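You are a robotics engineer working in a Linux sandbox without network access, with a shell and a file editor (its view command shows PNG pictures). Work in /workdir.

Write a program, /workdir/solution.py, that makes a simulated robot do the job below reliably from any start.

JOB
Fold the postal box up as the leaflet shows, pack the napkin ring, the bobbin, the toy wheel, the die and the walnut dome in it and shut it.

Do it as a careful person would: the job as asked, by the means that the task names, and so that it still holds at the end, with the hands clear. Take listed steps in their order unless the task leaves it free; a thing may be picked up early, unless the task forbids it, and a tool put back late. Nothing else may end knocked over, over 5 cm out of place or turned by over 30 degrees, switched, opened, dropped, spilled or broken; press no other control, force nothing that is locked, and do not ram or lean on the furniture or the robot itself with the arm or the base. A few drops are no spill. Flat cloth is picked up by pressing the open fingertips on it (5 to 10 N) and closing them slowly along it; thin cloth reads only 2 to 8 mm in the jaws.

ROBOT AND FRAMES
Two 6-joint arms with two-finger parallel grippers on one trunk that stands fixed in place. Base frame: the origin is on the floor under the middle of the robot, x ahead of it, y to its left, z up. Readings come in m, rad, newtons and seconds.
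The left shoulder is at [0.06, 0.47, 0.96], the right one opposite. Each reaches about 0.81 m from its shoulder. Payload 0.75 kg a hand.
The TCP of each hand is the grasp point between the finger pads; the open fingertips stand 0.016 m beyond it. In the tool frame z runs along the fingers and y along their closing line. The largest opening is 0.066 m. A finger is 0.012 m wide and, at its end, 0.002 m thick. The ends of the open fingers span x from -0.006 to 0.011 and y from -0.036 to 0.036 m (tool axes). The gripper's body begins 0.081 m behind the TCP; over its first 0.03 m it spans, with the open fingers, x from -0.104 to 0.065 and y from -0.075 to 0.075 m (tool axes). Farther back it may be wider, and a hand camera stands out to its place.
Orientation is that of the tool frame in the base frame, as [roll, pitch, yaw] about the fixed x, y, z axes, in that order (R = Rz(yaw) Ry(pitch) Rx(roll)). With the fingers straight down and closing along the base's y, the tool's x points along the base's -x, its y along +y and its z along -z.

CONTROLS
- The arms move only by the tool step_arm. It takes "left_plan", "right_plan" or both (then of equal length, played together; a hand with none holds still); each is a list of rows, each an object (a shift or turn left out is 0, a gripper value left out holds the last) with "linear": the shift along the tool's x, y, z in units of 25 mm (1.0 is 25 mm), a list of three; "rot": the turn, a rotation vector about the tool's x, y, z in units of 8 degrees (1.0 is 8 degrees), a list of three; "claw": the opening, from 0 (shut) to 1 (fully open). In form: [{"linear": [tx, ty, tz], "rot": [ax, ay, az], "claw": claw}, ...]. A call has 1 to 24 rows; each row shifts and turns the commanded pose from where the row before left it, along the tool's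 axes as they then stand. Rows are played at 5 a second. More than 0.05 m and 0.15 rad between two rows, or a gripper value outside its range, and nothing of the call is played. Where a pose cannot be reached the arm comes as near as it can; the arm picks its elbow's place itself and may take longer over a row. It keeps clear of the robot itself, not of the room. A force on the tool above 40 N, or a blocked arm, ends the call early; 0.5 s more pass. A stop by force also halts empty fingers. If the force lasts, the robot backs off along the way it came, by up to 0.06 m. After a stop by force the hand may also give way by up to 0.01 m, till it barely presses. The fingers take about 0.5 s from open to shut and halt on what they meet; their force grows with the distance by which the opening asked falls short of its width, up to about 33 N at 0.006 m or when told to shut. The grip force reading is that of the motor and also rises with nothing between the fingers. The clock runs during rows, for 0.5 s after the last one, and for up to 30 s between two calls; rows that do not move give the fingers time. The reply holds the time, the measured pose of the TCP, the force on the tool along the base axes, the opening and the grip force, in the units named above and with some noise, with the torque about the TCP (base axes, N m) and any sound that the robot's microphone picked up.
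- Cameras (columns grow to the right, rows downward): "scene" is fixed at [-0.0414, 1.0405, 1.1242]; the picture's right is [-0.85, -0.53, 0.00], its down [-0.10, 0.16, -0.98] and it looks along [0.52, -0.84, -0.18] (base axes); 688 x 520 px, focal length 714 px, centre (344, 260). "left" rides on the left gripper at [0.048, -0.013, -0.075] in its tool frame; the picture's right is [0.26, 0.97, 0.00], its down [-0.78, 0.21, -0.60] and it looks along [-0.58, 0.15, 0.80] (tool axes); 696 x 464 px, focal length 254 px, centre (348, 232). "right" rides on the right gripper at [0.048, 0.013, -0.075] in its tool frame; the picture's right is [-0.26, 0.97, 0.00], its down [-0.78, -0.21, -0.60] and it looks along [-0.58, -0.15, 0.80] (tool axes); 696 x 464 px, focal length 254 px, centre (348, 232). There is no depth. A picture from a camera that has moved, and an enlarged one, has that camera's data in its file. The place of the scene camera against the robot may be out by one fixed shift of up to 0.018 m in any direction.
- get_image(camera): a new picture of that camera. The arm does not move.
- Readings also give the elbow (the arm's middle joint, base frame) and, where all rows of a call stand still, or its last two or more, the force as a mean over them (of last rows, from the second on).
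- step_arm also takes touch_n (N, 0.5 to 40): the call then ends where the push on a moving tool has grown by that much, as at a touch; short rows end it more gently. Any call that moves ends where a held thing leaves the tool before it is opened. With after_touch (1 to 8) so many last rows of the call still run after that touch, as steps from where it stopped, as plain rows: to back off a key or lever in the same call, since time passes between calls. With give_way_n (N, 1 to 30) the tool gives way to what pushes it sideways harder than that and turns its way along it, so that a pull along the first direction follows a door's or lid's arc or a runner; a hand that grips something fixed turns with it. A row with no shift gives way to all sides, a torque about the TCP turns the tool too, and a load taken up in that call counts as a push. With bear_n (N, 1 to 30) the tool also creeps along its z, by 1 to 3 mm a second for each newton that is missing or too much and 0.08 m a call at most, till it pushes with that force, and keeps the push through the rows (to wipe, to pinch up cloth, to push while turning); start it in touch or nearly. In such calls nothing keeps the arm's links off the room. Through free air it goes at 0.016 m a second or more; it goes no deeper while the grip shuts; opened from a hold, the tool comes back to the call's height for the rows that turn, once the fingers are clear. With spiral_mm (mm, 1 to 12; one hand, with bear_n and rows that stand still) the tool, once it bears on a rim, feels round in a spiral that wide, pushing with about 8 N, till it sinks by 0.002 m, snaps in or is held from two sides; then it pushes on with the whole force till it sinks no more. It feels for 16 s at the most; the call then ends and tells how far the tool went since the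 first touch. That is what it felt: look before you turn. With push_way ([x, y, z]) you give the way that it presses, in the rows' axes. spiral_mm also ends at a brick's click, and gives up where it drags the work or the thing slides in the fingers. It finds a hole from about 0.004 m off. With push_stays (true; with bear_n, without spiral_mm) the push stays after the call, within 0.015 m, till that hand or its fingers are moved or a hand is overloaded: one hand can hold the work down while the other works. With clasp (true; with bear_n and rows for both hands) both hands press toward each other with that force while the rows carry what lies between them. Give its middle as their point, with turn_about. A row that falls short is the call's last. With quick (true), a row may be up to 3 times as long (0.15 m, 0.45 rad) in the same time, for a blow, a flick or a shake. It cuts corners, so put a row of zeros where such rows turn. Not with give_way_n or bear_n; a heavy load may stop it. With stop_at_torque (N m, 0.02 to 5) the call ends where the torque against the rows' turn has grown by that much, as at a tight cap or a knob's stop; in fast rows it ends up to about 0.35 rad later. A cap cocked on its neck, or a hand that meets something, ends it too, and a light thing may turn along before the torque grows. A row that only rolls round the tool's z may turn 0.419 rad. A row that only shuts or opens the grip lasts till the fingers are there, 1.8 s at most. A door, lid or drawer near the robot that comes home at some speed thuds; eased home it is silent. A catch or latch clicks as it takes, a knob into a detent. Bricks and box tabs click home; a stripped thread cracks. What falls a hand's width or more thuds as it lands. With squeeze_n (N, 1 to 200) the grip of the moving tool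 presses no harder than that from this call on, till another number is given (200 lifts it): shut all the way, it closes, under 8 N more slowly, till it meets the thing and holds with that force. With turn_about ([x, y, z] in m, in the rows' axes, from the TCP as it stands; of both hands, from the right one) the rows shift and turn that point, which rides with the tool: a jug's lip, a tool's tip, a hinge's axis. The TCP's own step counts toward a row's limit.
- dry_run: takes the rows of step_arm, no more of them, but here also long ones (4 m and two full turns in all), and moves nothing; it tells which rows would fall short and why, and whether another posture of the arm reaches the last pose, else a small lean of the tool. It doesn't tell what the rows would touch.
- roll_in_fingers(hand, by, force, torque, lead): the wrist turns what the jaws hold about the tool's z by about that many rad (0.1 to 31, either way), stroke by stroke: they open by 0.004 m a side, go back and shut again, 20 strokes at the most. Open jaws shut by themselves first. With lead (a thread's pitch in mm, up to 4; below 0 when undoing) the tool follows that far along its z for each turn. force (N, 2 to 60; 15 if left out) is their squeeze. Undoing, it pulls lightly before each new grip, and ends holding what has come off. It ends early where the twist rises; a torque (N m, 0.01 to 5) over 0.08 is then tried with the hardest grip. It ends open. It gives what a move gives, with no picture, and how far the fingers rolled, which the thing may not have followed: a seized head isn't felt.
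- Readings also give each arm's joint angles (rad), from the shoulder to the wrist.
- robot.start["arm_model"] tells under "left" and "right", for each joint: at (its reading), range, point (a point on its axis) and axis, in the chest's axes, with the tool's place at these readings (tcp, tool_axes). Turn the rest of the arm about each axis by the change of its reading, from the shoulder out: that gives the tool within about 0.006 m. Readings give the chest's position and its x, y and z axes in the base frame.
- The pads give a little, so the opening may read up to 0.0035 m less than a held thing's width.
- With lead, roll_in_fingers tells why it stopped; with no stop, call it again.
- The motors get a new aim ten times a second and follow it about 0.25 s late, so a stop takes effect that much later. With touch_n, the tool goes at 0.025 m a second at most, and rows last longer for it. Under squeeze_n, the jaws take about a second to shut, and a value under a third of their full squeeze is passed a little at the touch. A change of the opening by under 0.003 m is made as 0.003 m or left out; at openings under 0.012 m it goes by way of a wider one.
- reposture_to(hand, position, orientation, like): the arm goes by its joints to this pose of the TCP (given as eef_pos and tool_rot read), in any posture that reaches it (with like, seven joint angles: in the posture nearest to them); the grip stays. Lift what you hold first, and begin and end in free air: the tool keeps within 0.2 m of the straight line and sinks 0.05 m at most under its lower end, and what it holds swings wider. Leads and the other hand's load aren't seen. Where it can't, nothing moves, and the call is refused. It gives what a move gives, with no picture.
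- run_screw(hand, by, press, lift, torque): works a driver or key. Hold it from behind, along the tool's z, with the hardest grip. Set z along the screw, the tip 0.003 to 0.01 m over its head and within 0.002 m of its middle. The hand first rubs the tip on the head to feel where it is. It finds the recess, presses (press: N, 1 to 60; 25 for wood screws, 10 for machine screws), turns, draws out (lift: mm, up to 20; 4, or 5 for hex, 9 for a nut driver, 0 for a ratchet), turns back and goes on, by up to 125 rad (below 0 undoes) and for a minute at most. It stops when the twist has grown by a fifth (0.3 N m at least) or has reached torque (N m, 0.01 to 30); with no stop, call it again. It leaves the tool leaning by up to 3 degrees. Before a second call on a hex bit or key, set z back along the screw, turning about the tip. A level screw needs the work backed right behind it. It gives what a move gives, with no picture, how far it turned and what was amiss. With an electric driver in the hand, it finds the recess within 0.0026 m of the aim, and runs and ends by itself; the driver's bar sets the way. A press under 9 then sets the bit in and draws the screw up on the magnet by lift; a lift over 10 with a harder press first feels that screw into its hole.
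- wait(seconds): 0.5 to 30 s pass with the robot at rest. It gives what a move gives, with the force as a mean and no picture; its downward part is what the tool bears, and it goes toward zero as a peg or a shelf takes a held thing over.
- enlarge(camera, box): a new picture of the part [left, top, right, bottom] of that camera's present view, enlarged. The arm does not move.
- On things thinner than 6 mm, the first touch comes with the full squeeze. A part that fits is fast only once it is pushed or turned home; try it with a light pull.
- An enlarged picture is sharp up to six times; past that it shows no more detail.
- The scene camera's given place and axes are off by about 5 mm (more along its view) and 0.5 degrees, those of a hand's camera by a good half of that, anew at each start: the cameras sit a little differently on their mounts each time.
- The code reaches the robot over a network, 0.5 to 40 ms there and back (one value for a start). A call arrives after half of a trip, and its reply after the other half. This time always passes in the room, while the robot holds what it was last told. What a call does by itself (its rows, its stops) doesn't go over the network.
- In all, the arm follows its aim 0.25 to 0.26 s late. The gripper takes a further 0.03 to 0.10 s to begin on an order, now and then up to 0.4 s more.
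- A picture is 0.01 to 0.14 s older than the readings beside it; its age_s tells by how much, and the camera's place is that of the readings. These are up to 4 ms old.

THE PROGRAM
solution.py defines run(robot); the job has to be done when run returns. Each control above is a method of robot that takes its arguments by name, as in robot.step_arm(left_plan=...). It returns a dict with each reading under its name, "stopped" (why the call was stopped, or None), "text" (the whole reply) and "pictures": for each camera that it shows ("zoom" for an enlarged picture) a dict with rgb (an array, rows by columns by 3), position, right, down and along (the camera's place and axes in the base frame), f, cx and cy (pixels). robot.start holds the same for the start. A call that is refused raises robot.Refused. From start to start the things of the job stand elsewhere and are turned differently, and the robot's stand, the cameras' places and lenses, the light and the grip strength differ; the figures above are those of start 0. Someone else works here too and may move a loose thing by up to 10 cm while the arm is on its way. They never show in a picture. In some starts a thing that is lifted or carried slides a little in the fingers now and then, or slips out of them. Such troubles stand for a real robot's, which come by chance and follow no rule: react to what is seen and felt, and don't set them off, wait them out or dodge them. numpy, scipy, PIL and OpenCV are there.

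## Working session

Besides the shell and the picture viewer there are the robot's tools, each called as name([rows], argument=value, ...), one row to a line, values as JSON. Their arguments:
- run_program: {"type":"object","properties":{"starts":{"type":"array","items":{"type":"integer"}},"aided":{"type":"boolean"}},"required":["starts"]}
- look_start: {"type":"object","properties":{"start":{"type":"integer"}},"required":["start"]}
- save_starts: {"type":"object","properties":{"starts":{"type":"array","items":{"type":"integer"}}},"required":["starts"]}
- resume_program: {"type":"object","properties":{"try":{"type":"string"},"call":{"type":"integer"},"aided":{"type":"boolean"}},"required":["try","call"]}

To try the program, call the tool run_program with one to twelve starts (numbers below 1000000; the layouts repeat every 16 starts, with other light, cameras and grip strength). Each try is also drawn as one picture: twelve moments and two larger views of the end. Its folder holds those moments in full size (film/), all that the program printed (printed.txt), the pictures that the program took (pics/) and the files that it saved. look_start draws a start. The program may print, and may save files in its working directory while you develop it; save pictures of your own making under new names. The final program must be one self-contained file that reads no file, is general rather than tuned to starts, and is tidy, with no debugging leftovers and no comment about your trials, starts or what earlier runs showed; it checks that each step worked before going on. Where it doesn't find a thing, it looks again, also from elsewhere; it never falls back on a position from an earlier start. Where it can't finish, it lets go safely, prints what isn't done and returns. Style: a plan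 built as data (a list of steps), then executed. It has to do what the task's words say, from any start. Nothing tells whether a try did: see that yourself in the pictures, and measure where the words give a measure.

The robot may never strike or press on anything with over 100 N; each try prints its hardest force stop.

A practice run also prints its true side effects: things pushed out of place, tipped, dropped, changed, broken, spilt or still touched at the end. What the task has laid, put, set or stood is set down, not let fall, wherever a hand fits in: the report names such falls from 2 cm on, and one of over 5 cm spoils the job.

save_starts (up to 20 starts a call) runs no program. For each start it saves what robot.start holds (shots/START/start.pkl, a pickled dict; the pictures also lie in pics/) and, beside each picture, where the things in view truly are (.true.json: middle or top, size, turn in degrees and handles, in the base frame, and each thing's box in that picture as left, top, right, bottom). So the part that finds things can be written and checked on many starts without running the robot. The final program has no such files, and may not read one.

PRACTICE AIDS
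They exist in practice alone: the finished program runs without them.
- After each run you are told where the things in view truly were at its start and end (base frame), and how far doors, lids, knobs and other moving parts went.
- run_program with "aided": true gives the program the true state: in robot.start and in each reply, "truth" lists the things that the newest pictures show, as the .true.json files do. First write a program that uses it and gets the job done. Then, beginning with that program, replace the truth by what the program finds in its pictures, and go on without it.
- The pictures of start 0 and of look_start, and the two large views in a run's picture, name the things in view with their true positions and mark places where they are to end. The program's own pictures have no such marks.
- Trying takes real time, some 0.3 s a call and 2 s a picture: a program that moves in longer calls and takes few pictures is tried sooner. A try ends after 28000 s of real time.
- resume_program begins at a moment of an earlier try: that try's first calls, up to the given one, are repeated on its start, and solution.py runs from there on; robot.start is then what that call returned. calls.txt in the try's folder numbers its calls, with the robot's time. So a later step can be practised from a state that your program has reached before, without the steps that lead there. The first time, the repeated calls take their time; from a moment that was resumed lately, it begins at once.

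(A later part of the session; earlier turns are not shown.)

```bash
cd /workdir; awk '/MARK 377/,/MARK 566/' runs/091_start1/out.txt | grep -Ev "pry|roll|touch|down|good (1.00|0.9).*[0-9] $" | sed -E 's/  +/ /g' | cut -c1-190; awk '/MARK 355/,/MARK 471/' runs/091_start4/out.txt | grep -Ev "pry|roll|touch|down|good (1.00|0.9).*[0-9] $" | sed -E 's/  +/ /g' | cut -c1-190
```

```text
MARK 377 694s 477s [10] fold the inner wall to 16 degrees
 route from [0.222 0.289] 42 -> here left cost 0.35 score 0.90 {'most': 34} (1, -10)
 380 look l n 38 good 1.00 dx [ 0.5 0.2 -0. ] err [2. 3.] 0.2 {'wall top': (-1, 0), 'inner wall': (0, 0)}
 T 397 {inner wall: -1, wall top: 12}
 doubt 11.6 397 look l n 219 good 0.97 dx [ 5.2 -2.2 0.4] err [1.4 0.4] -0.4 {'wall top': (6, 12), 'inner wall': (3, -1)}
 route from [0.219 0.29 ] 43 -> here left cost 0.35 score 0.78 {'most': 34} (1, -10)
 400 look l n 41 good 0.93 dx [-2.2 -0.1 -0.3] err [2.8 1.4] -0.3 {'wall top': (7, 12), 'inner wall': (4, -1)}
 T 417 {wall top: 20}
 doubt 11.4 417 look l n 167 good 0.91 dx [-0.4 -1.8 -0.2] err [2.6 3.1] -0.4 {'wall top': (11, 20), 'inner wall': (9, -1)}
MARK 417 768s 519s [11] fold the inner wall to 45 degrees
 route from [0.221 0.288] 43 -> here left cost 0.35 score 0.87 {'most': 34} (1, -10)
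 419 look l n 38 good 1.00 dx [ 0.2 0.3 -0.1] err [2.7 2.9] -0.4 {'wall top': (11, 20), 'inner wall': (9, -1)}
 T 438 {inner wall: 0, wall top: 24, right back ear: 80, left back ear: 78, box: (0.349, -0.056, 42.0, 0)}
 doubt 11.2 438 look l n 186 good 1.00 dx [ 9.6 -1.5 -0.3] err [1.8 2.1] 0.1 {'wall top': (13, 24), 'inner wall': (12, 0)}
 route from [0.211 0.285] 42 -> [0.254 0.292] 46 left cost 0.35 score 0.94 {'most': 34} (1, -10)
 448 drag: r tips [36.1 -3.1 1.6] [-18.3 -6.2 2. ] lag [-0.6 -1. -0.3] F [-12. 1. 16.] w 54.5/56.0 sq 0
 T 451 {box: (0.38, -0.032, 44.0, 0)}
 route from [0.251 0.291] 44 -> here left cost 0.35 score 0.95 {'most': 34} (1, -10)
 456 look l n 52 good 1.00 dx [ 0.5 -0.9 -0.3] err [2.8 2.5] 0.0 {'wall top': (13, 24), 'inner wall': (12, 0)}
 T 474 {inner wall: 1, wall top: 26, box: (0.356, -0.047, 42.0, 0)}
 doubt 10.1 474 look: no fit
 T 476 {left front ear: 78}
 doubt 10.7 476 look l n 212 good 0.99 dx [24.8 5.4 0.3] err [4.8 3.5] -0.4 {'wall top': (13, 26), 'inner wall': (15, 1)}
 route from [0.225 0.285] 42 -> [0.114 0.328] 34 right cost 0.06 score 1.17 {'most': 44} (-1, 10)
 486 drag: r tips [-62.6 -26. 1.4] [-117.7 -21.7 1.3] lag [-1.9 0.4 0.1] F [ 9. 4. 11.] w 55.2/56.0 sq 0
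 487 drag: r tips [-114. -47.9 1.5] [-168.4 -39.8 1.2] lag [-0.6 -0. 0.2] F [ 8. 4. 12.] w 55.0/56.0 sq 0
 T 490 {right front ear: 79, wall top: 24, box: (0.313, -0.146, 38.0, 0)}
 route from [0.122 0.325] 37 -> here right cost 0.06 score 1.24 {'most': 44} (-1, 10)
 494 look r n 63 good 0.95 dx [-0.8 -0.8 -0.5] err [3.3 1.9] -0.4 {'wall top': (12, 24), 'inner wall': (13, 1)}
 T 512 {right front ear: 77, wall top: 35, box: (0.298, -0.156, 37.0, 0)}
 doubt 11.0 512 look r n 145 good 1.00 dx [15.4 1.3 0.3] err [4.5 2.1] -0.1 {'wall top': (20, 35), 'inner wall': (17, 1)}
 route from [0.106 0.322] 37 -> here right cost 0.06 score 0.67 {'most': 44} (-1, 10)
 515 look r n 56 good 0.96 dx [ 0.9 -0.2 -0. ] err [4. 1.7] 0.0 {'wall top': (20, 35), 'inner wall': (16, 1)}
 T 531 {right front ear: 81, wall top: 65, left front ear: 80}
 doubt 10.9 531 look r n 176 good 1.00 dx [3.8 0.3 0.3] err [2.4 1.2] -0.3 {'wall top': (33, 65), 'inner wall': (33, 1)}
MARK 531 990s 647s [12] fold the inner wall to 72 degrees
 route from [0.101 0.322] 37 -> [0.234 0.304] 46 left cost 0.25 score 1.05 {'most': 35} (1, -20)
 541 drag: r tips [26. 31.9 1. ] [-10.3 -9. 1.5] lag [ 2.4 -0.7 0.3] F [-12. -2. 19.] w 54.7/56.0 sq 0
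 542 drag: r tips [73.7 41.7 1.4] [38.2 -2.1 1.4] lag [0.2 1.8 0.1] F [-10. -1. 18.] w 56.4/56.0 sq 1
 543 drag: r tips [111.8 52. 1. ] [78.4 6.7 1.1] lag [-0.8 1.2 0.4] F [-8. -2. 10.] w 56.2/56.0 sq 1
 T 546 {left front ear: 79, right front ear: 80, wall top: 63, box: (0.377, -0.063, 41.0, 0)}
 route from [0.227 0.311] 41 -> here left cost 0.25 score 1.05 {'most': 35} (1, -20)
 550 look l n 57 good 1.00 dx [ 1. -0.3 0.1] err [2.4 1.8] 0.3 {'wall top': (33, 63), 'inner wall': (33, 1)}
 T 566 {inner wall: 2, wall top: 86, right front ear: 81, left front ear: 80, right side: 83}
 doubt 7.5 566 look l n 270 good 0.96 dx [-1.6 1.1 0.4] err [1.9 2.2] 0.2 {'wall top': (47, 86), 'inner wall': (49, 2)}
MARK 566 1057s 685s [13] lock the front wall
MARK 355 697s 471s [10] fold the inner wall to 16 degrees
 route from [0.257 0.309] 44 -> [0.248 0.29 ] 44 left cost 0.35 score 0.95 {'most': 34} (1, -10)
 T 359 {left side: 84}
 364 drag: r tips [-14.8 15.8 0.8] [-70.3 15.9 0.8] lag [-1.5 2.6 0.7] F [ 8. -5. 14.] w 55.5/56.0 sq 0
 T 367 {box: (0.377, -0.034, 44.0, 0)}
 route from [0.249 0.288] 44 -> here left cost 0.35 score 0.95 {'most': 34} (1, -10)
 372 look l n 38 good 1.00 dx [ 0.7 -0.3 0.1] err [2.2 1.3] -0.3 {'wall top': (0, 0), 'inner wall': (0, 0)}
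 T 389 {inner wall: -1, wall top: 12}
 doubt 11.5 389 look l n 154 good 1.00 dx [ 0.9 -1.7 0.8] err [ 1.9 -1.2] 0.2 {'wall top': (5, 12), 'inner wall': (4, -1)}
 route from [0.249 0.29 ] 44 -> here left cost 0.35 score 0.95 {'most': 34} (1, -10)
 391 look l n 39 good 1.00 dx [-1.5 -0.4 -0.2] err [ 2.8 -0.2] 0.2 {'wall top': (7, 12), 'inner wall': (4, -1)}
 T 409 {wall top: 19, box: (0.379, -0.031, 44.0, 0)}
 doubt 11.5 409 look l n 202 good 1.00 dx [-0.5 -0.4 0.5] err [ 2.7 -0.5] 0.1 {'wall top': (9, 19), 'inner wall': (8, -1)}
MARK 409 796s 529s [11] fold the inner wall to 45 degrees
 route from [0.251 0.289] 44 -> here left cost 0.35 score 0.95 {'most': 34} (1, -10)
 T 412 {right side: 84}
 412 look l n 39 good 1.00 dx [-1.1 -0.3 -0. ] err [3.2 0.2] 0.1 {'wall top': (10, 19), 'inner wall': (9, -1)}
 T 431 {right front ear: 79, inner wall: 0, left front ear: 78, wall top: 26, box: (0.374, -0.035, 44.0, 0)}
 doubt 11.1 431 look l n 187 good 1.00 dx [ 6.1 1.6 -0.3] err [ 2.7 -0.2] -0.8 {'wall top': (14, 26), 'inner wall': (13, 0)}
 route from [0.245 0.288] 43 -> here left cost 0.35 score 0.95 {'most': 34} (1, -10)
 433 look l n 40 good 1.00 dx [-0. -0.6 0.2] err [2.4 0.2] -0.7 {'wall top': (15, 26), 'inner wall': (13, 0)}
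 T 452 {inner wall: 1, wall top: 55, box: (0.371, -0.037, 44.0, 0)}
 doubt 8.5 452 look l n 189 good 0.91 dx [ 2.5 -1. 0.5] err [3. 1.2] -0.7 {'wall top': (46, 55), 'inner wall': (12, 1)}
MARK 452 877s 579s [12] fold the inner wall to 72 degrees
 route from [0.243 0.287] 43 -> here left cost 0.06 score 1.09 {'most': 35} (1, -10)
 454 look l n 54 good 1.00 dx [ 1.4 -0.5 0.1] err [1.9 0.6] -0.7 {'wall top': (45, 55), 'inner wall': (12, 1)}
 T 471 {inner wall: 2, wall top: 84, right front ear: 82, left front ear: 79, left side: 83}
 doubt 7.7 471 look l n 264 good 0.95 dx [-0.1 -2.4 -0. ] err [2.7 0.5] -0.4 {'wall top': (47, 84), 'inner wall': (48, 2)}
MARK 471 910s 599s [13] lock the front wall
```

```bash
cd /workdir; awk '/MARK 566/,/MARK 999/' runs/091_start1/out.txt | grep -Ev "good (1.00|0.9).*[0-9] $" | sed -E 's/  +/ /g' | cut -c1-170 | head -24;  echo; awk '/MARK 368/,/MARK 532/' runs/091_start2/out.txt | grep -Ev "pry|: r tips.*roll|touch|down|good (1.00|0.9).*[0-9] $" | sed -E 's/  +/ /g' | cut -c1-170 | grep -Ev "roll [0-9]+ [0-9]+ " 
```

```text
MARK 566 1057s 685s [13] lock the front wall
 route from [0.227 0.312] 41 -> here left cost 0.31 score 0.84 {'tilt': -45} (1, -27)
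 578 pin: r tips [-22.8 -1.9 2. ] [-20.3 2.4 2. ] lag [ 1.5 -0.2 0.5] F [-9. -3. 30.] w 5.0/4.0 sq 0
 579 look l n 175 good 0.84 dx [ 1.7 -0.4 0.1] err [1.3 1.3] 0.3 {'front wall': (3, 0), 'wall top': (48, 86), 'inner wall': (48, 2)}
 582 low: l tips [143.3 23. 0.8] [97.2 22.5 46.4] lag [-0.8 -0.7 1.8] F [1. 3. 8.] w 64.8/66.0 sq 0
 583 wedge: l tips [134.7 22.4 0.9] [88.3 22.5 47.6] lag [-0.9 -0.4 1.3] F [ 9. -3. 5.] w 65.8/66.0 sq 0
 584 wedge: l tips [134.2 22.4 1. ] [87.4 22. 47.5] lag [-10.2 -0.4 1.3] F [13. 2. 7.] w 66.0/66.0 sq 0
 585 wedge: l tips [134.1 22.2 1.1] [86.8 20.6 47.1] lag [-19.8 0.3 1.3] F [17. 4. 6.] w 66.0/66.0 sq 1
Trying to lock the front wall: the finger does not get under the front wall.
 T 594 {inner wall: 1, front wall: 1}
 doubt 12.0 594 look r n 216 good 0.98 dx [-0.6 0.1 0.2] err [1.9 1.6] 0.2 {'front wall': (0, 1), 'wall top': (45, 86), 'inner wall': (46, 1)}
 597 look r n 87 good 0.86 dx [-0.1 -0.4 0.2] err [1.8 1.7] 0.3 
 items toy 2.3 0.91 [2.7 1.8] wal 2.5 0.92 [2.2 2.8] bob 3.4 0.90 [0.7 1.8] die 7.3 0.71 [1.7 2.3]
 items toy 2.3 0.91 [2.7 1.8] wal 2.5 0.92 [2.2 2.8] bob 3.4 0.90 [0.7 1.8] die 7.3 0.71 [1.7 2.3] nap 9.6 0.80 [ 1.2 -0.2]
 route from [0.227 0.312] 41 -> here left cost 0.46 score 0.84 {'tilt': -45} (1, -27)
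 614 pin: r tips [-22.6 -1.7 2.1] [-20.4 2. 2.1] lag [ 1.4 -0.2 0.4] F [-8. -1. 25.] w 4.3/4.0 sq 0
 T 615 {box: (0.38, -0.062, 41.0, 0)}
 615 look l n 157 good 0.83 dx [ 1. -0.3 0.3] err [0.6 0.5] 0.3 {'front wall': (2, 1), 'wall top': (47, 86), 'inner wall': (47, 1)}
 618 low: l tips [142.9 22.4 1.1] [96.8 22.6 46.7] lag [-0.4 -0.5 1.6] F [1. 3. 8.] w 64.8/66.0 sq 0
 619 wedge: l tips [137.4 23.1 1.3] [90.6 23. 47.7] lag [-3.3 -1.1 1. ] F [14. 3. 12.] w 65.8/66.0 sq 0
 620 wedge: l tips [135.3 22.8 1.3] [88.2 22.1 47.5] lag [-11.1 -0.5 1. ] F [13. 4. 5.] w 66.0/66.0 sq 1
 621 wedge: l tips [135.2 22.7 1.3] [88.2 21.2 47.6] lag [-21.1 -0.2 1. ] F [18. 5. 6.] w 66.0/66.0 sq 1
Trying to lock the front wall: the finger does not get under the front wall.
 doubt 12.0 630 look r n 217 good 0.97 dx [-1.9 -0.7 0.1] err [1.6 1.3] 0.3 {'front wall': (0, 1), 'wall top': (45, 86), 'inner wall': (46, 1)}

MARK 368 719s 487s [10] fold the inner wall to 16 degrees
 route from [0.295 0.286] 45 -> here left cost 0.21 score 0.71 {'most': 39} (1, -10)
 371 look l n 39 good 1.00 dx [-1. 1. -0.3] err [ 7.6 -4. ] -1.1 {'wall top': (0, 0), 'inner wall': (0, 0)}
 T 388 {inner wall: 3, wall top: 15, box: (0.404, 0.007, 46.0, 0)}
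 doubt 11.4 388 look l n 166 good 0.98 dx [ 0.7 -6.3 -0.6] err [ 6.4 -4.6] -0.1 {'wall top': (10, 15), 'inner wall': (7, 3)}
MARK 388 757s 509s [11] fold the inner wall to 45 degrees
 route from [0.296 0.284] 46 -> [0.25 0.293] 43 left cost 0.35 score 0.85 {'most': 34} (1, -10)
 STOP 397 stopped in row 2 (right hand): the force on the tool passed its limit at 50 N (the readings are from after the stop); th
Trying to fold the inner wall to 45 degrees: a move of the right arm was stopped in row 2 (right hand): the force on the tool passed its limit at 50 N (the readings are f
 T 402 {front wall: 1, box: (0.401, 0.003, 46.0, 0)}
 doubt 11.3 402 look r n 192 good 0.99 dx [ 4.6 0.4 -0.4] err [ 7.2 -3.9] -0.5 {'wall top': (13, 15), 'inner wall': (8, 3)}
 items die 2.6 0.90 [-0.5 -1.8] toy 2.9 0.90 [-2.5 -0.8] wal 3.3 0.88 [-1. -0.8] bob 4.5 0.85 [-1. -0.8]
 items die 2.6 0.90 [-1.6 -1. ] toy 2.9 0.90 [-3.6 0. ] wal 3.3 0.88 [-2.1 0. ] bob 4.5 0.85 [-2.1 0. ] nap 5.6 0.84 [ 1.4 -2.5]
 route from [0.293 0.286] 45 -> here left cost 0.21 score 0.65 {'most': 39} (1, -10)
 413 look l n 38 good 1.00 dx [-0.3 0.1 -0.1] err [ 8.2 -4.4] -0.6 {'wall top': (12, 15), 'inner wall': (7, 3)}
 T 431 {inner wall: 6, front wall: 0, wall top: 21, left back ear: 79, box: (0.391, -0.003, 45.0, 0)}
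 doubt 11.1 431 look l n 177 good 0.99 dx [11. -2.1 -0.4] err [ 7.1 -4.2] -0.6 {'wall top': (15, 21), 'inner wall': (13, 6)}
 route from [0.281 0.282] 44 -> [0.13 0.317] 47 right cost 0.06 score 1.09 {'most': 44} (-1, 10)
 441 drag: r tips [-61.7 -11.6 1. ] [-116.2 -12.2 0.7] lag [-1.6 -0.5 0.7] F [10. 3. 15.] w 54.5/56.0 sq 0
 442 drag: r tips [-109.9 -22.2 1.1] [-164.4 -23.4 0.9] lag [-1.2 -0.3 0.5] F [10. 1. 15.] w 54.5/56.0 sq 0
 443 drag: r tips [-158.3 -33.2 1.1] [-213. -35.2 1. ] lag [-0.4 0.3 0.5] F [ 8. 3. 14.] w 54.7/56.0 sq 0
 T 446 {left side: 86, right back ear: 79, wall top: 20, box: (0.317, -0.127, 44.0, 0)}
 route from [0.142 0.318] 43 -> here right cost 0.06 score 0.35 {'most': 44} (-1, 10)
 450 look r n 64 good 0.91 dx [0.9 0.6 0.2] err [ 6.2 -3.5] -0.4 {'wall top': (14, 20), 'inner wall': (12, 6)}
 STOP 462 stopped in row 5 (right hand): the held thing left the tool; the commanded pose is now the measured one
 T 471 {inner wall: 47, wall top: 27, box: (0.312, -0.133, 44.0, 0)}
 doubt 11.0 471 look r n 173 good 0.91 dx [7.4 2.6 0.4] err [ 7.1 -4.4] -0.6 {'wall top': (36, 27), 'inner wall': (37, 47)}
MARK 471 922s 606s [12] fold the inner wall to 72 degrees
MARK 471 922s 606s [13] lock the front wall
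 route from [0.133 0.321] 43 -> here left cost 0.31 score 1.01 {'tilt': -45} (1, -27)
 484 pin: r tips [-18.8 -1.1 1.6] [-23. 1.4 0.6] lag [ 0.9 -0.1 1.4] F [-6. -2. 25.] w 5.0/4.0 sq 0
 485 look l n 129 good 0.92 dx [ 0.9 -0.4 -0. ] err [ 6.4 -3.9] -0.6 {'front wall': (0, 0), 'wall top': (36, 27), 'inner wall': (38, 47)}
 488 low: l tips [143.2 22.8 2.2] [97.9 22.7 47.2] lag [-1.1 -0.7 0.8] F [1. 5. 8.] w 63.9/66.0 sq 0
 489 wedge: l tips [133.2 22.2 1.8] [87.3 21.9 47.5] lag [ 0.5 -0.1 0.8] F [7. 1. 5.] w 64.8/66.0 sq 1
 490 wedge: l tips [125.6 22.2 2. ] [79.4 22. 48.1] lag [-2. -0.1 0.4] F [ 5. -0. -1.] w 65.2/66.0 sq 2
 491 wedge: l tips [123.2 22.4 2. ] [78. 21.4 47.9] lag [-10.2 -0. 0.6] F [12. 7. 13.] w 64.4/66.0 sq 0
 492 wedge: l tips [120.6 21.3 1.9] [74.3 20.6 47.9] lag [-7. 0.9 0.6] F [10. 2. -0.] w 65.2/66.0 sq 2
 493 wedge: l tips [119.7 20.8 1.9] [73.2 20.4 47.7] lag [-5.9 1.3 0.6] F [14. 6. 8.] w 65.3/66.0 sq 3
 494 sweep 40: l tips [104.1 24.3 16. ] [58.2 24. 62.5] lag [ 4.6 -2. 4.3] F [ 3. -9. -8.] w 65.3/66.0 sq 2
 495 sweep 68: l tips [97.5 25.6 21.3] [51.1 25.1 67.5] lag [ 1. -3.2 7. ] F [ 5. -6. -7.] w 65.5/66.0 sq 3
 496 sweep 83: l tips [89.9 26. 23.9] [43.5 25.5 70.1] lag [ 1.6 -3.6 6.2] F [ 4. -4. -6.] w 65.5/66.0 sq 2
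 497 sweep 86: l tips [89.2 26.2 24.4] [42.9 25.5 70.7] lag [ 0.8 -3.6 5.8] F [ 6. -0. -7.] w 65.5/66.0 sq 4
 500 upright: l tips [88.5 20.5 32.9] [42.3 21. 79. ] lag [ 0.9 1.1 -2.4] F [ 5. -5. -5.] w 65.3/66.0 sq 3
 501 roll 66: l tips [87.5 18. 45.1] [55.4 18.9 77.5] lag [ 1.7 3.3 -11.8] F [1. 2. 2.] w 45.7/45.3 sq 1
 502 roll 78: l tips [88.5 16.7 44.2] [53.8 17.3 73.1] lag [ 0.6 4.7 -13.9] F [3. 3. 3.] w 45.2/45.3 sq 0
 503 roll 91: l tips [94. 22.4 28.3] [57.3 22.2 50.1] lag [-4.6 -0.3 1.8] F [ 1. -0. -0.] w 42.7/42.4 sq 0
 504 roll 104: l tips [95. 22.6 27.3] [57.9 22.2 42.1] lag [-5.3 -0.3 2.8] F [-0. 0. 1.] w 40.0/39.2 sq 0
 506 roll 116: l tips [90.7 24.4 26.2] [56.9 24.1 34.2] lag [-2. -2.1 4.1] F [1. 6. 4.] w 34.7/35.9 sq 2
 507 roll 128: l tips [89.7 24.2 26.9] [58.8 24. 29.3] lag [-1.2 -1.9 3.2] F [1. 6. 5.] w 31.0/32.3 sq 1
 508 roll 140: l tips [89. 23.8 27.3] [61.7 23.8 25. ] lag [-0.4 -1.8 2.5] F [1. 6. 3.] w 27.4/28.6 sq 1
 509 roll 152: l tips [89.4 24.1 21.8] [66.6 24.1 19.8] lag [-0.9 -2. 2.8] F [1. 3. 5.] w 22.9/24.3 sq 2
 510 roll 168: l tips [88.4 23.4 17.2] [71. 23.4 15.7] lag [ 0.9 -1.3 1.8] F [-1. -1. 4.] w 17.5/17.1 sq 2
 T 513 {inner wall: 116, right front ear: 90, front wall: 90, wall top: 51, left front ear: 90, right side: 87, left side: 87}
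 519 pin: r tips [ 81.2 -60.8 45.5] [ 76.3 -60.8 45.5] lag [ 2.3 -1.3 3.8] F [-4. 2. 21.] w 4.9/4.0 sq 0
 519 pressed: l tips [90.6 23.4 11.8] [73.3 23.4 10.4] lag [-1.2 -3.6 7.1] F [-0. 2. 2.] w 17.3/17.1 sq 0
 520 pressed: l tips [89. 23.2 11.4] [77.5 23.1 10.5] lag [-2.5 -3.3 7.2] F [1. 2. 5.] w 11.5/9.5 sq 13
 522 more: r tips [ 81.4 -61. 45.8] [ 76.7 -61.1 45.8] lag [ 2. -1. 3.5] F [-8. 2. 25.] w 4.7/4.0 sq 0
 522 pressed: l tips [90.1 24.2 9.3] [76.7 24.2 8.1] lag [-2.6 -4.3 9.5] F [-0. -1. 1.] w 13.5/14.0 sq 0
 523 pressed: l tips [88.7 24.1 8.9] [79.3 24.1 8. ] lag [-3.2 -4.2 9.7] F [1. 0. 2.] w 9.4/6.0 sq 21
 SOUND 524 heard: click, click
 525 more: r tips [ 82. -61.2 44.6] [ 77.3 -61.2 44.6] lag [ 1.4 -0.8 4.7] F [-7. 2. 23.] w 4.7/4.0 sq 0
 525 pressed: l tips [91.4 25. 8.4] [77.3 25. 7.1] lag [-3.4 -5.1 10.4] F [1. 4. 2.] w 14.2/14.0 sq 0
 T 532 {wall top: 85, front wall: 89, inner wall: 94, right side: 89, left side: 89}
 doubt 15.2 532 look l n 95 good 0.99 dx [-0.6 1.1 0.9] err [ 7.4 -3.5] -0.8 {'front wall': (92, 89), 'wall top': (90, 85), 'inner wall': (90, 94)}
MARK 532 1017s 666s [14] fold the right lid wing to 50 degrees
```

```bash
cd /workdir; awk '/MARK 357/,/MARK 999/' runs/091_start6/out.txt | grep -Ev "pry|: r tips.*roll|touch|down|good (1.00|0.9).*[0-9] $" | sed -E 's/  +/ /g' | cut -c1-170 | grep -Ev "roll [0-9]+ [0-9]+ " | head -75
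```

```text
MARK 357 683s 454s [10] fold the inner wall to 16 degrees
 route from [0.283 0.296] 43 -> here left cost 0.21 score 1.09 {'most': 39} (1, -10)
Trying to fold the inner wall to 16 degrees: the right arm fell short.
 T 365 {left side: 80}
 doubt 11.4 365 look l n 182 good 0.98 dx [ 1.8 -0.4 -0.4] err [-2.6 -1.6] 0.2 {'wall top': (1, 0), 'inner wall': (2, 0)}
 items wal 3.1 0.90 [2.9 3.1] die 3.2 0.88 [2.4 3.1] bob 3.4 0.91 [0.9 0.6] nap 4.7 0.84 [1.9 2.6]
 items wal 3.1 0.90 [2.8 3.1] die 3.2 0.88 [2.3 3.1] bob 3.4 0.91 [0.8 0.6] nap 4.7 0.84 [1.8 2.6] toy 5.8 0.82 [-0.2 1.1]
 route from [0.282 0.296] 43 -> here left cost 0.36 score 0.94 {'most': 39} (1, -10)
 376 look l n 38 good 1.00 dx [-1.4 0.7 -0.5] err [-1.8 -0.7] 0.1 {'wall top': (1, 0), 'inner wall': (2, 0)}
 T 394 {inner wall: 7, wall top: 9, box: (0.411, -0.002, 44.0, 0)}
 doubt 11.4 394 look l n 250 good 1.00 dx [ 2.4 -3. -0.2] err [-2.3 -2. ] -0.3 {'wall top': (8, 9), 'inner wall': (6, 7)}
 route from [0.282 0.296] 44 -> here left cost 0.36 score 0.94 {'most': 39} (1, -10)
 397 look l n 38 good 1.00 dx [-2.1 0.5 -0.4] err [-0.4 -1.2] -0.2 {'wall top': (9, 9), 'inner wall': (7, 7)}
 T 413 {inner wall: 27, wall top: 11}
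 doubt 11.3 413 look l n 143 good 1.00 dx [ 1.1 -1.6 -0.2] err [-0.8 -2.4] 0.2 {'wall top': (17, 11), 'inner wall': (19, 27)}
MARK 413 794s 517s [11] fold the inner wall to 45 degrees
 route from [0.284 0.296] 44 -> here left cost 0.21 score 1.09 {'most': 39} (1, -10)
 415 look l n 40 good 1.00 dx [-0.9 -0.2 -0.1] err [-0.3 -1.8] 0.2 {'wall top': (17, 11), 'inner wall': (19, 27)}
 T 430 {inner wall: 62, wall top: 13}
 doubt 10.0 430 look l n 339 good 1.00 dx [ 1.1 -3.1 0.2] err [ 0.3 -1. ] 0.7 {'wall top': (32, 13), 'inner wall': (43, 62)}
MARK 430 821s 534s [12] fold the inner wall to 72 degrees
MARK 430 821s 534s [13] lock the front wall
 route from [0.285 0.295] 45 -> [0.248 0.301] 44 left cost 0.31 score 1.01 {'tilt': -45} (1, -27)
 441 drag: r tips [-40.1 -7.8 1.3] [-95.3 -7.4 1.2] lag [-3.3 -0.4 0.3] F [10. 3. 13.] w 55.2/56.0 sq 0
 T 444 {box: (0.394, -0.027, 45.0, 0)}
 route from [0.254 0.3 ] 45 -> here left cost 0.31 score 0.52 {'tilt': -45} (1, -27)
 457 pin: r tips [-19.9 -3.3 1.8] [-18.4 -0.6 1.8] lag [-0.8 2. 0.7] F [ 1. -1. 31.] w 3.1/4.0 sq 0
 458 look l n 144 good 0.97 dx [-0.3 0.2 -0.1] err [-1.2 -0.8] -0.2 {'front wall': (0, 0), 'wall top': (31, 13), 'inner wall': (42, 62)}
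 461 low: l tips [142.5 23.9 2.8] [96.9 23.4 48.8] lag [-0.4 -1.6 -0.3] F [-1. 14. 14.] w 64.8/66.0 sq 0
 462 wedge: l tips [132.5 19.9 2.7] [85.6 20.2 49.1] lag [ 1.6 2. -0.4] F [9. 1. 4.] w 65.9/66.0 sq 0
 463 wedge: l tips [132.4 19.7 2.6] [85.7 19.6 49.1] lag [-8.4 2.1 -0.3] F [11. -5. 5.] w 65.9/66.0 sq 0
 464 wedge: l tips [127.6 21.6 3. ] [80.7 21.2 49.3] lag [-13.6 0.3 -0.6] F [14. -6. 2.] w 65.9/66.0 sq 0
 465 wedge: l tips [121.1 22.3 2.5] [74.4 21.8 49. ] lag [-7.3 -0.3 -0.2] F [17. 0. 12.] w 65.9/66.0 sq 0
 466 wedge: l tips [97. 24.8 2.8] [50.5 25.2 49.5] lag [16.5 -2.6 -0.7] F [3. 4. 0.] w 65.9/66.0 sq 0
 467 sweep 40: l tips [98.9 25.8 11.3] [52.8 25.7 58.4] lag [ 9.7 -3.3 8.6] F [ 3. -5. -11.] w 65.9/66.0 sq 0
 468 sweep 68: l tips [97.9 26.7 12.7] [51.2 25.6 59.2] lag [ 0.7 -3.9 15.4] F [ 7. -9. -13.] w 65.9/66.0 sq 0
 469 sweep 83: l tips [92.3 27.4 16.3] [45.4 26.4 62.7] lag [-0.5 -4.7 13.7] F [ 8. -3. -9.] w 65.9/66.0 sq 0
 470 sweep 86: l tips [88.2 24.2 26. ] [41.5 23.8 72.5] lag [ 2. -1.8 4.1] F [ 6. -3. -6.] w 65.9/66.0 sq 0
 473 upright: l tips [87.6 23.6 28.1] [40.9 23.3 74.7] lag [ 2.1 -1.4 2. ] F [ 6. -0. -6.] w 65.9/66.0 sq 0
 474 roll 65: l tips [87.8 17.6 42.3] [55.7 18.7 74.4] lag [ 1.5 3.7 -8.5] F [0. 6. 1.] w 45.4/45.0 sq 1
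 475 roll 78: l tips [90.3 19.2 35.9] [55.7 19.6 64.8] lag [-1.3 2.4 -5.6] F [ 3. -6. -1.] w 45.1/45.3 sq 0
 476 roll 91: l tips [92.3 23.2 29. ] [56. 22.9 50.8] lag [-3.2 -1. 1.2] F [ 1. -5. -2.] w 42.3/42.4 sq 0
 477 roll 104: l tips [91.8 23.2 30.5] [55.2 22.8 45.3] lag [-2.5 -1. -0.4] F [-0. -5. -1.] w 39.5/39.2 sq 1
 479 roll 116: l tips [90.8 24. 30.1] [55.3 23.8 38.7] lag [-1.3 -1.7 -0.1] F [-0. -4. 1.] w 36.5/35.9 sq 1
 480 roll 128: l tips [89.3 20.9 31.9] [57.2 21. 34.4] lag [-0.2 1. -1.7] F [-0. 1. 1.] w 32.2/32.3 sq 1
 481 roll 140: l tips [88.5 21.5 29.1] [60.1 21.5 26.8] lag [0.5 0.5 0.8] F [-0. 2. 4.] w 28.4/28.6 sq 0
 482 roll 152: l tips [87.9 21.4 23.3] [65.2 21.3 21.4] lag [0.5 0.6 1.2] F [-1. -0. 5.] w 22.7/24.3 sq 5
 483 roll 168: l tips [87.9 20.6 22.4] [70.2 20.7 20.9] lag [ 1.6 1.3 -3.4] F [-2. 1. 10.] w 17.8/17.1 sq 5
 STOP 484 stopped in row 1 (left hand): the held thing left the tool; the commanded pose is now the measured one
 T 490 {inner wall: 123, wall top: 43, front wall: 90, right front ear: 90, left front ear: 90, right side: 87, left side: 87}
 496 pin: r tips [ 78.7 -63.6 35.7] [ 77.3 -63. 35.7] lag [ 2.9 1.2 14.2] F [-4. -3. 27.] w 1.5/4.0 sq 0
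Trying to lock the front wall: the box is not pinned.
 T 506 {inner wall: 72, right side: 86, right front ear: 84, wall top: 24, front wall: 52, left front ear: 83, left side: 85, left back ear: 75, box: (0.419, -0.047, 56.0
 doubt 13.0 506 look l n 127 good 0.87 dx [19.3 34.9 -0.2] err [-7.2 -0.3] -0.6 {'front wall': (58, 52), 'wall top': (40, 24), 'inner wall': (120, 72)}
 items bob 3.0 0.92 [3.3 5.2] wal 3.9 0.86 [5.3 8.2] die 4.5 0.82 [4.8 6.2] nap 5.9 0.82 [5.8 6.2]
 items bob 3.0 0.92 [1.3 3.7] wal 3.9 0.86 [3.3 6.7] toy 4.4 0.87 [0.8 1.7] die 4.5 0.82 [2.8 4.7] nap 5.9 0.82 [3.8 4.7]
 route from [0.255 0.331] 56 -> [0.208 0.313] 56 left cost 0.46 score 0.49 {'tilt': -45} (1, -27)
 514 look: no fit
 519 drag: r tips [-47.7 21.7 1.2] [-103. 22.1 1.3] lag [-2. 3.6 0.3] F [ 9. -4. 12.] w 55.3/56.0 sq 0
 T 522 {left side: 84, inner wall: 71, left front ear: 82, wall top: 23, front wall: 48, box: (0.379, -0.068, 57.0, 0)}
 doubt 0.8 522 look r n 168 good 0.86 dx [-0.4 2. 0.3] err [-2.8 -0.4] -0.1 
 route from [0.214 0.317] 57 -> here left cost 0.46 score 0.52 {'tilt': -45} (1, -27)
 T 529 {inner wall: 72, right front ear: 83}
 529 look r n 167 good 0.89 dx [0.3 1.2 0.3] err [-2.1 0. ] 0.7 
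 535 pin: r tips [-24. -1.8 2.1] [-21.7 2.1 2.1] lag [ 2.8 -0.1 0.3] F [-12. 2. 23.] w 4.5/4.0 sq 0
 T 536 {inner wall: 73}
 536 look l n 160 good 0.86 dx [-2.1 2.8 0.2] err [-0.5 0. ] 0.5 {'front wall': (49, 48), 'wall top': (39, 23), 'inner wall': (120, 73)}
 539 low: l tips [133.3 17.3 8.4] [86.8 17. 54.9] lag [-8.6 4.6 -6.1] F [17. 13. 21.] w 65.7/66.0 sq 0
 540 wedge: l tips [133. 17.1 8. ] [86.2 16.6 54.3] lag [-11.4 4.9 -5.7] F [23. 14. 19.] w 65.9/66.0 sq 0
 541 wedge: l tips [132.6 16.3 8.1] [85.9 15.5 54.6] lag [-14.9 5.8 -5.9] F [21. 13. 16.] w 65.9/66.0 sq 0
Trying to lock the front wall: the finger does not get under the front wall.
 T 550 {right front ear: 81, inner wall: 71, front wall: 16, wall top: 24}
 doubt 11.3 550 look r n 219 good 0.94 dx [-2.9 3.5 0.4] err [1.5 0.9] 0.0 {'front wall': (20, 16), 'wall top': (47, 24), 'inner wall': (132, 71)}
 items toy 5.0 0.90 [290.2 318. ] bob 3.3 0.91 [-5.3 -5. ] die 4.0 0.84 [-6.8 -5.5] nap 4.6 0.84 [-4.3 -4.5] wal 16.9 0.55 [-96.3 295. ]
 555 look r n 169 good 0.88 dx [ 2.7 -0.1 -0. ] err [2.7 2.2] 0.2 
```

```bash
cd /workdir; awk '/MARK 297/,/MARK 999/' runs/091_start3/out.txt | grep -Ev "good (1.00|0.9).*[0-9] $" | sed -E 's/  +/ /g' | cut -c1-150 | head -32;  echo; awk '/MARK 263/,/MARK 999/' runs/091_start5/out.txt | grep -Ev "good (1.00|0.9).*[0-9] $" | sed -E 's/  +/ /g' | cut -c1-150 | head -24 
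```

```text
MARK 297 556s 386s [7] turn the left front ear in
 route from [0.135 0.333] 53 -> [0.118 0.356] 50 right cost 0.10 score 0.71 {'grip': [-1, 10]} 
 T 303 {left side: 85, right side: 85}
 309 drag: r tips [-22.4 -21.2 0.8] [-77.6 -18.3 0.6] lag [-5.2 0.3 0.8] F [ 7. 4. 10.] w 55.2/56.0 sq 0
 T 312 {right front ear: 79, box: (0.337, -0.161, 52.0, 0)}
 doubt 1.0 312 look r n 126 good 0.87 dx [-3.6 2.7 -0.3] err [ 0.6 -4.2] -0.5 
 route from [0.125 0.355] 51 -> [0.138 0.332] 54 right cost 0.10 score 0.73 {'grip': [-1, 10]} 
 320 drag: r tips [ 7.1 16.3 0.9] [-48.1 14.9 1.3] lag [1.3 2.9 0.4] F [-9. -6. 17.] w 55.2/56.0 sq 0
 T 323 {box: (0.332, -0.14, 53.0, 0)}
 route from [0.136 0.336] 53 -> [0.118 0.356] 50 right cost 0.10 score 0.71 {'grip': [-1, 10]} 
 331 drag: r tips [-24.3 -15.8 1. ] [-80. -13.7 1. ] lag [-3.8 -1.4 0.5] F [ 8. 3. 10.] w 55.7/56.0 sq 0
 T 334 {box: (0.337, -0.159, 51.0, 0)}
 route from [0.125 0.354] 51 -> [0.138 0.356] 50 right cost 0.10 score 0.65 {'grip': [-1, 10]} 
 342 drag: r tips [ 4.8 -3. 0.5] [-49.9 -2.6 1. ] lag [-0.5 -1.1 0.8] F [-10. 3. 15.] w 54.7/56.0 sq 0
 T 345 {box: (0.347, -0.151, 51.0, 0)}
 route from [0.138 0.355] 51 -> [0.118 0.356] 50 right cost 0.10 score 0.71 {'grip': [-1, 10]} 
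 352 drag: r tips [-23.1 -0.2 1.1] [-79.9 0.2 0.8] lag [-3.6 1.1 0.6] F [10. -0. 13.] w 56.8/56.0 sq 0
 T 355 {box: (0.335, -0.165, 51.0, 0)}
 route from [0.121 0.356] 51 -> [0.138 0.356] 50 right cost 0.10 score 0.65 {'grip': [-1, 10]} 
 362 drag: r tips [ 8.3 -2.3 0.3] [-46.4 -1.7 0.8] lag [1. 0. 1.] F [-9. -0. 12.] w 54.7/56.0 sq 0
 T 365 {box: (0.345, -0.154, 51.0, 0)}
 route from [0.135 0.355] 51 -> [0.118 0.356] 50 right cost 0.10 score 0.71 {'grip': [-1, 10]} 
 373 drag: r tips [-20. -0.2 0.5] [-75. 0.2 0.4] lag [-4.7 0.5 1. ] F [10. -1. 13.] w 55.0/56.0 sq 0
 T 376 {box: (0.338, -0.162, 50.0, 0)}
 route from [0.124 0.356] 50 -> [0.118 0.356] 50 right cost 0.10 score 0.71 {'grip': [-1, 10]} 
 384 drag: r tips [-9.7 -0.8 1. ] [-64.9 -0.8 0.7] lag [-3.6 0.6 0.6] F [ 9. -1. 11.] w 55.2/56.0 sq 0
 route from [0.122 0.356] 50 -> [0.118 0.356] 50 right cost 0.10 score 0.71 {'grip': [-1, 10]} 
 395 drag: r tips [-7.4 -0.2 0.5] [-63.5 -0.1 0.5] lag [-3.2 -0.2 1. ] F [ 9. 2. 14.] w 56.1/56.0 sq 0
 route from [0.122 0.356] 50 -> [0.118 0.356] 50 right cost 0.10 score 0.71 {'grip': [-1, 10]} 
 406 drag: r tips [-9.2 -0.4 0.9] [-64.4 -0.3 0.7] lag [-2.3 0.1 0.7] F [ 9. -1. 12.] w 55.2/56.0 sq 0
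 T 409 {box: (0.334, -0.166, 50.0, 0)}
 route from [0.119 0.356] 50 -> [0.138 0.356] 50 right cost 0.10 score 0.65 {'grip': [-1, 10]} 

MARK 263 522s 359s [7] turn the left front ear in
 route from [0.176 0.381] 47 -> [0.093 0.376] 56 right cost 0.00 score 0.84 {'grip': [-1, 0]} 
 T 267 {right side: 86}
 267 look: no fit
 273 drag: r tips [-44.4 4.5 0.7] [-100.8 0.3 0.7] lag [-3.6 -0.6 0.8] F [ 8. -1. 2.] w 56.5/56.0 sq 2
 274 drag: r tips [-89.2 7.7 0.7] [-143.4 -0.2 0.4] lag [-0.8 -0.1 0.9] F [10. -1. 19.] w 54.8/56.0 sq 0
 T 277 {back wall: 0, right back ear: -21, right front ear: 80, lid: 0, box: (0.332, -0.199, 52.0, 0)}
 doubt 1.1 277 look r n 142 good 0.85 dx [-8. 0.3 0.2] err [4.7 0.7] -0.4 
 route from [0.1 0.378] 52 -> [0.173 0.376] 56 right cost 0.10 score 1.21 {'grip': [-1, 10]} 
 279 look: no fit
 285 drag: r tips [34.6 -3.6 0.4] [-21.2 -5.7 0.7] lag [-1.9 -0.5 1. ] F [-6. -0. 10.] w 55.8/56.0 sq 0
 286 drag: r tips [63. -6. 0.5] [ 7.8 -10.1 0.9] lag [ 2.6 -1.5 0.8] F [-12. 1. 18.] w 55.3/56.0 sq 0
 T 289 {box: (0.375, -0.154, 53.0, 0)}
 doubt 0.9 289 look r n 187 good 0.85 dx [10.3 -3.6 -0.1] err [ 4.7 -0.5] 0.3 
 route from [0.161 0.377] 53 -> [0.133 0.376] 56 right cost 0.10 score 1.21 {'grip': [-1, 10]} 
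 291 look r n 53 good 0.85 dx [ 0. -0.3 0.2] err [ 4.5 -0.4] 0.3 
 296 drag: r tips [-30.8 3.9 1.6] [-85.3 1.9 0.7] lag [-4.2 0.4 0.4] F [11. -2. 16.] w 54.5/56.0 sq 0
 T 299 {box: (0.359, -0.172, 54.0, 0)}
 doubt 1.0 299 look r n 183 good 0.85 dx [ 2.3 0.7 -0.3] err [ 3.7 -0.8] 0.6 
 route from [0.136 0.378] 55 -> [0.173 0.376] 56 right cost 0.10 score 1.21 {'grip': [-1, 10]} 
 301 look: no fit
 307 drag: r tips [26.2 -5. 0.2] [-28.3 -6.3 0.7] lag [2.5 0.5 1.1] F [-10. 3. 18.] w 54.5/56.0 sq 0
 T 310 {box: (0.382, -0.15, 55.0, 0)}
 doubt 1.0 310 look r n 180 good 0.87 dx [ 2.1 1.7 -0.3] err [ 3.7 -0.4] 0.3 
```

```bash
cd /workdir; awk '/MARK 740/,/MARK 999/' runs/091_start2/out.txt | grep -Ev "good (1.00|0.9).*[0-9] $" | sed -E 's/  +/ /g' | cut -c1-170 | head -44
```

```text
MARK 740 1410s 899s [21] raise the back wall
 route from [0.374 0.332] 47 -> here right cost 0.36 score 0.95 {'figures': (1, 28, 34)} 
 T 745 {lid: 7}
 745 look l n 53 good 0.87 dx [-0. -1.7 -0.4] err [ 9.1 -5.3] -0.2 
 751 pin: l tips [25.5 2.9 1.3] [23.6 -0.4 2.8] lag [ 0.5 -1.2 1.2] F [-1. 10. 20.] w 4.1/4.0 sq 0
 752 look r n 80 good 0.81 dx [ 0.2 -0.3 -0.1] err [ 9.1 -5.4] -0.2 {'back wall': (5, None), 'lid': (8, 7)}
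 754 swing [44. 9.]: r tips [-216.1 2.1 130.8] [-216. -2.9 128.2] lag [2.5 1.6 0.2] F [-3. 0. -2.] w 5.6/6.0 sq 0
 755 swing [88. 11.]: r tips [-76. 0.1 169.1] [-76. -4.9 166.5] lag [3.4 3.6 6.1] F [-7. 1. 1.] w 5.6/6.0 sq 0
 T 760 {box: (0.49, 0.031, 50.0, 0)}
 doubt 2.9 760 look r n 332 good 0.84 dx [25.6 17.9 -0. ] err [ 7.3 -4. ] -0.9 {'back wall': (3, None), 'lid': (39, None)}
MARK 760 1453s 923s [22] pack the napkin ring
 route from [0.376 0.327] 49 -> [0.25 0.317] 55 left cost 0.00 score 0.59 {} 
 T 765 {left back ear: 80, back wall: 7}
 765 look r n 97 good 0.81 dx [-1. 0.7 -0.1] err [ 7.9 -3.5] -0.8 
 771 drag: r tips [-84.5 35.2 2.7] [-82.1 -21. 2.5] lag [ 1.1 -0.4 0.1] F [10. -0. 12.] w 56.2/56.0 sq 0
 772 drag: r tips [-124.4 40.9 2.7] [-120.5 -14.9 2.6] lag [ 1.1 -0.8 0.1] F [10. -0. 12.] w 56.0/56.0 sq 0
 773 drag: r tips [-164.4 46.4 2.4] [-159. -9.3 2.4] lag [ 1.3 -0.9 0.3] F [ 9. -2. 10.] w 56.0/56.0 sq 0
 T 776 {left back ear: 79, right back ear: 79, back wall: 6, lid: 30, box: (0.394, -0.052, 53.0, 0)}
 route from [0.249 0.319] 53 -> here left cost 0.00 score 0.59 {} 
 780 spot napkin ring 0.94 moved [0.7 0. ] err [ 3.4 -3.4] {'bob': 16.3, 'wal': 10.5, 'toy': 15.1, 'nap': 4.5, 'die': 12.4}
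 783 took napkin ring: l tips [270.5 -95.2 10.7] [ 232.8 -110.6 10.7] lag [-1.9 2.2 -2.3] F [0. 4. 2.] w 40.7/0.0 sq 18
 T 786 {box: (0.384, -0.058, 53.0, 0), napkin ring: (0.397, -0.094, 0.803, 0)}
 786 look l n 22 good 0.86 dx [-0.1 -1.6 0.9] err [16.1 3.1] -0.2 
 790 left napkin ring: l tips [-14.1 -46.5 67.9] [-44. -6.8 68.1] lag [ 0.6 -0. 4.2] F [-2. -8. -2.] w 49.7/49.7 sq 0
 route from [0.249 0.318] 53 -> here left cost 0.00 score 0.50 {} 
 T 795 {napkin ring: (0.399, -0.098, 0.757, 0)}
 795 spot napkin ring 0.71 moved [0.7 5.2] err [-10.2 -5.6] {'bob': 22.9, 'wal': 21.8, 'toy': 17.8, 'nap': 10.8, 'die': 23.7}
 798 took napkin ring: r tips [-53.1 -25.5 3.8] [-15.5 -41.1 3.7] lag [0.3 0.5 2.9] F [-0. 0. 3.] w 40.7/0.0 sq 18
 T 801 {napkin ring: (0.4, -0.1, 0.811, 1)}
 805 left napkin ring: r tips [-60.3 -21.3 71. ] [-14.5 -40.5 70.6] lag [0.7 0.3 0.4] F [-1. -0. -2.] w 49.7/49.7 sq 0
 route from [0.245 0.317] 53 -> here left cost 0.00 score 0.50 {} 
 T 810 {napkin ring: (0.392, -0.107, 0.757, 0)}
 810 spot napkin ring 0.70 moved [-0.8 -0.8] err [-4.7 -2.6] {'bob': 23.6, 'wal': 23.4, 'toy': 19.5, 'nap': 10.9, 'die': 25.0}
 813 took napkin ring: r tips [-60.4 -27.5 3.8] [-22.6 -43.2 3.5] lag [1.7 0.2 3. ] F [0. 0. 3.] w 40.9/0.0 sq 19
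 T 816 {napkin ring: (0.394, -0.105, 0.81, 1)}
 820 left napkin ring: r tips [-59.9 -21.7 70.7] [-14. -41.3 70.6] lag [0.3 0.9 0.4] F [ 0. 0. -2.] w 49.9/49.9 sq 0
 route from [0.243 0.317] 53 -> here left cost 0.00 score 0.49 {} 
 T 825 {napkin ring: (0.393, -0.107, 0.757, 0)}
 825 spot napkin ring 0.73 moved [ 0.7 -0.8] err [-5.3 -3.6] {'bob': 27.1, 'wal': 25.8, 'toy': 21.7, 'nap': 9.9, 'die': 25.7}
 828 took napkin ring: r tips [-57.9 -29.3 5.4] [-20.2 -44.8 5.3] lag [0.3 0.6 1.3] F [-1. -0. 2.] w 40.7/0.0 sq 19
 T 831 {napkin ring: (0.394, -0.105, 0.81, 1)}
 835 left napkin ring: r tips [-60.2 -21.2 72.7] [-14.5 -40.6 72.7] lag [0.8 0.4 0.1] F [ 1. -1. -3.] w 49.7/49.7 sq 0
 route from [0.243 0.317] 53 -> here left cost 0.00 score 0.48 {} 
 T 840 {napkin ring: (0.393, -0.107, 0.757, 0)}
```

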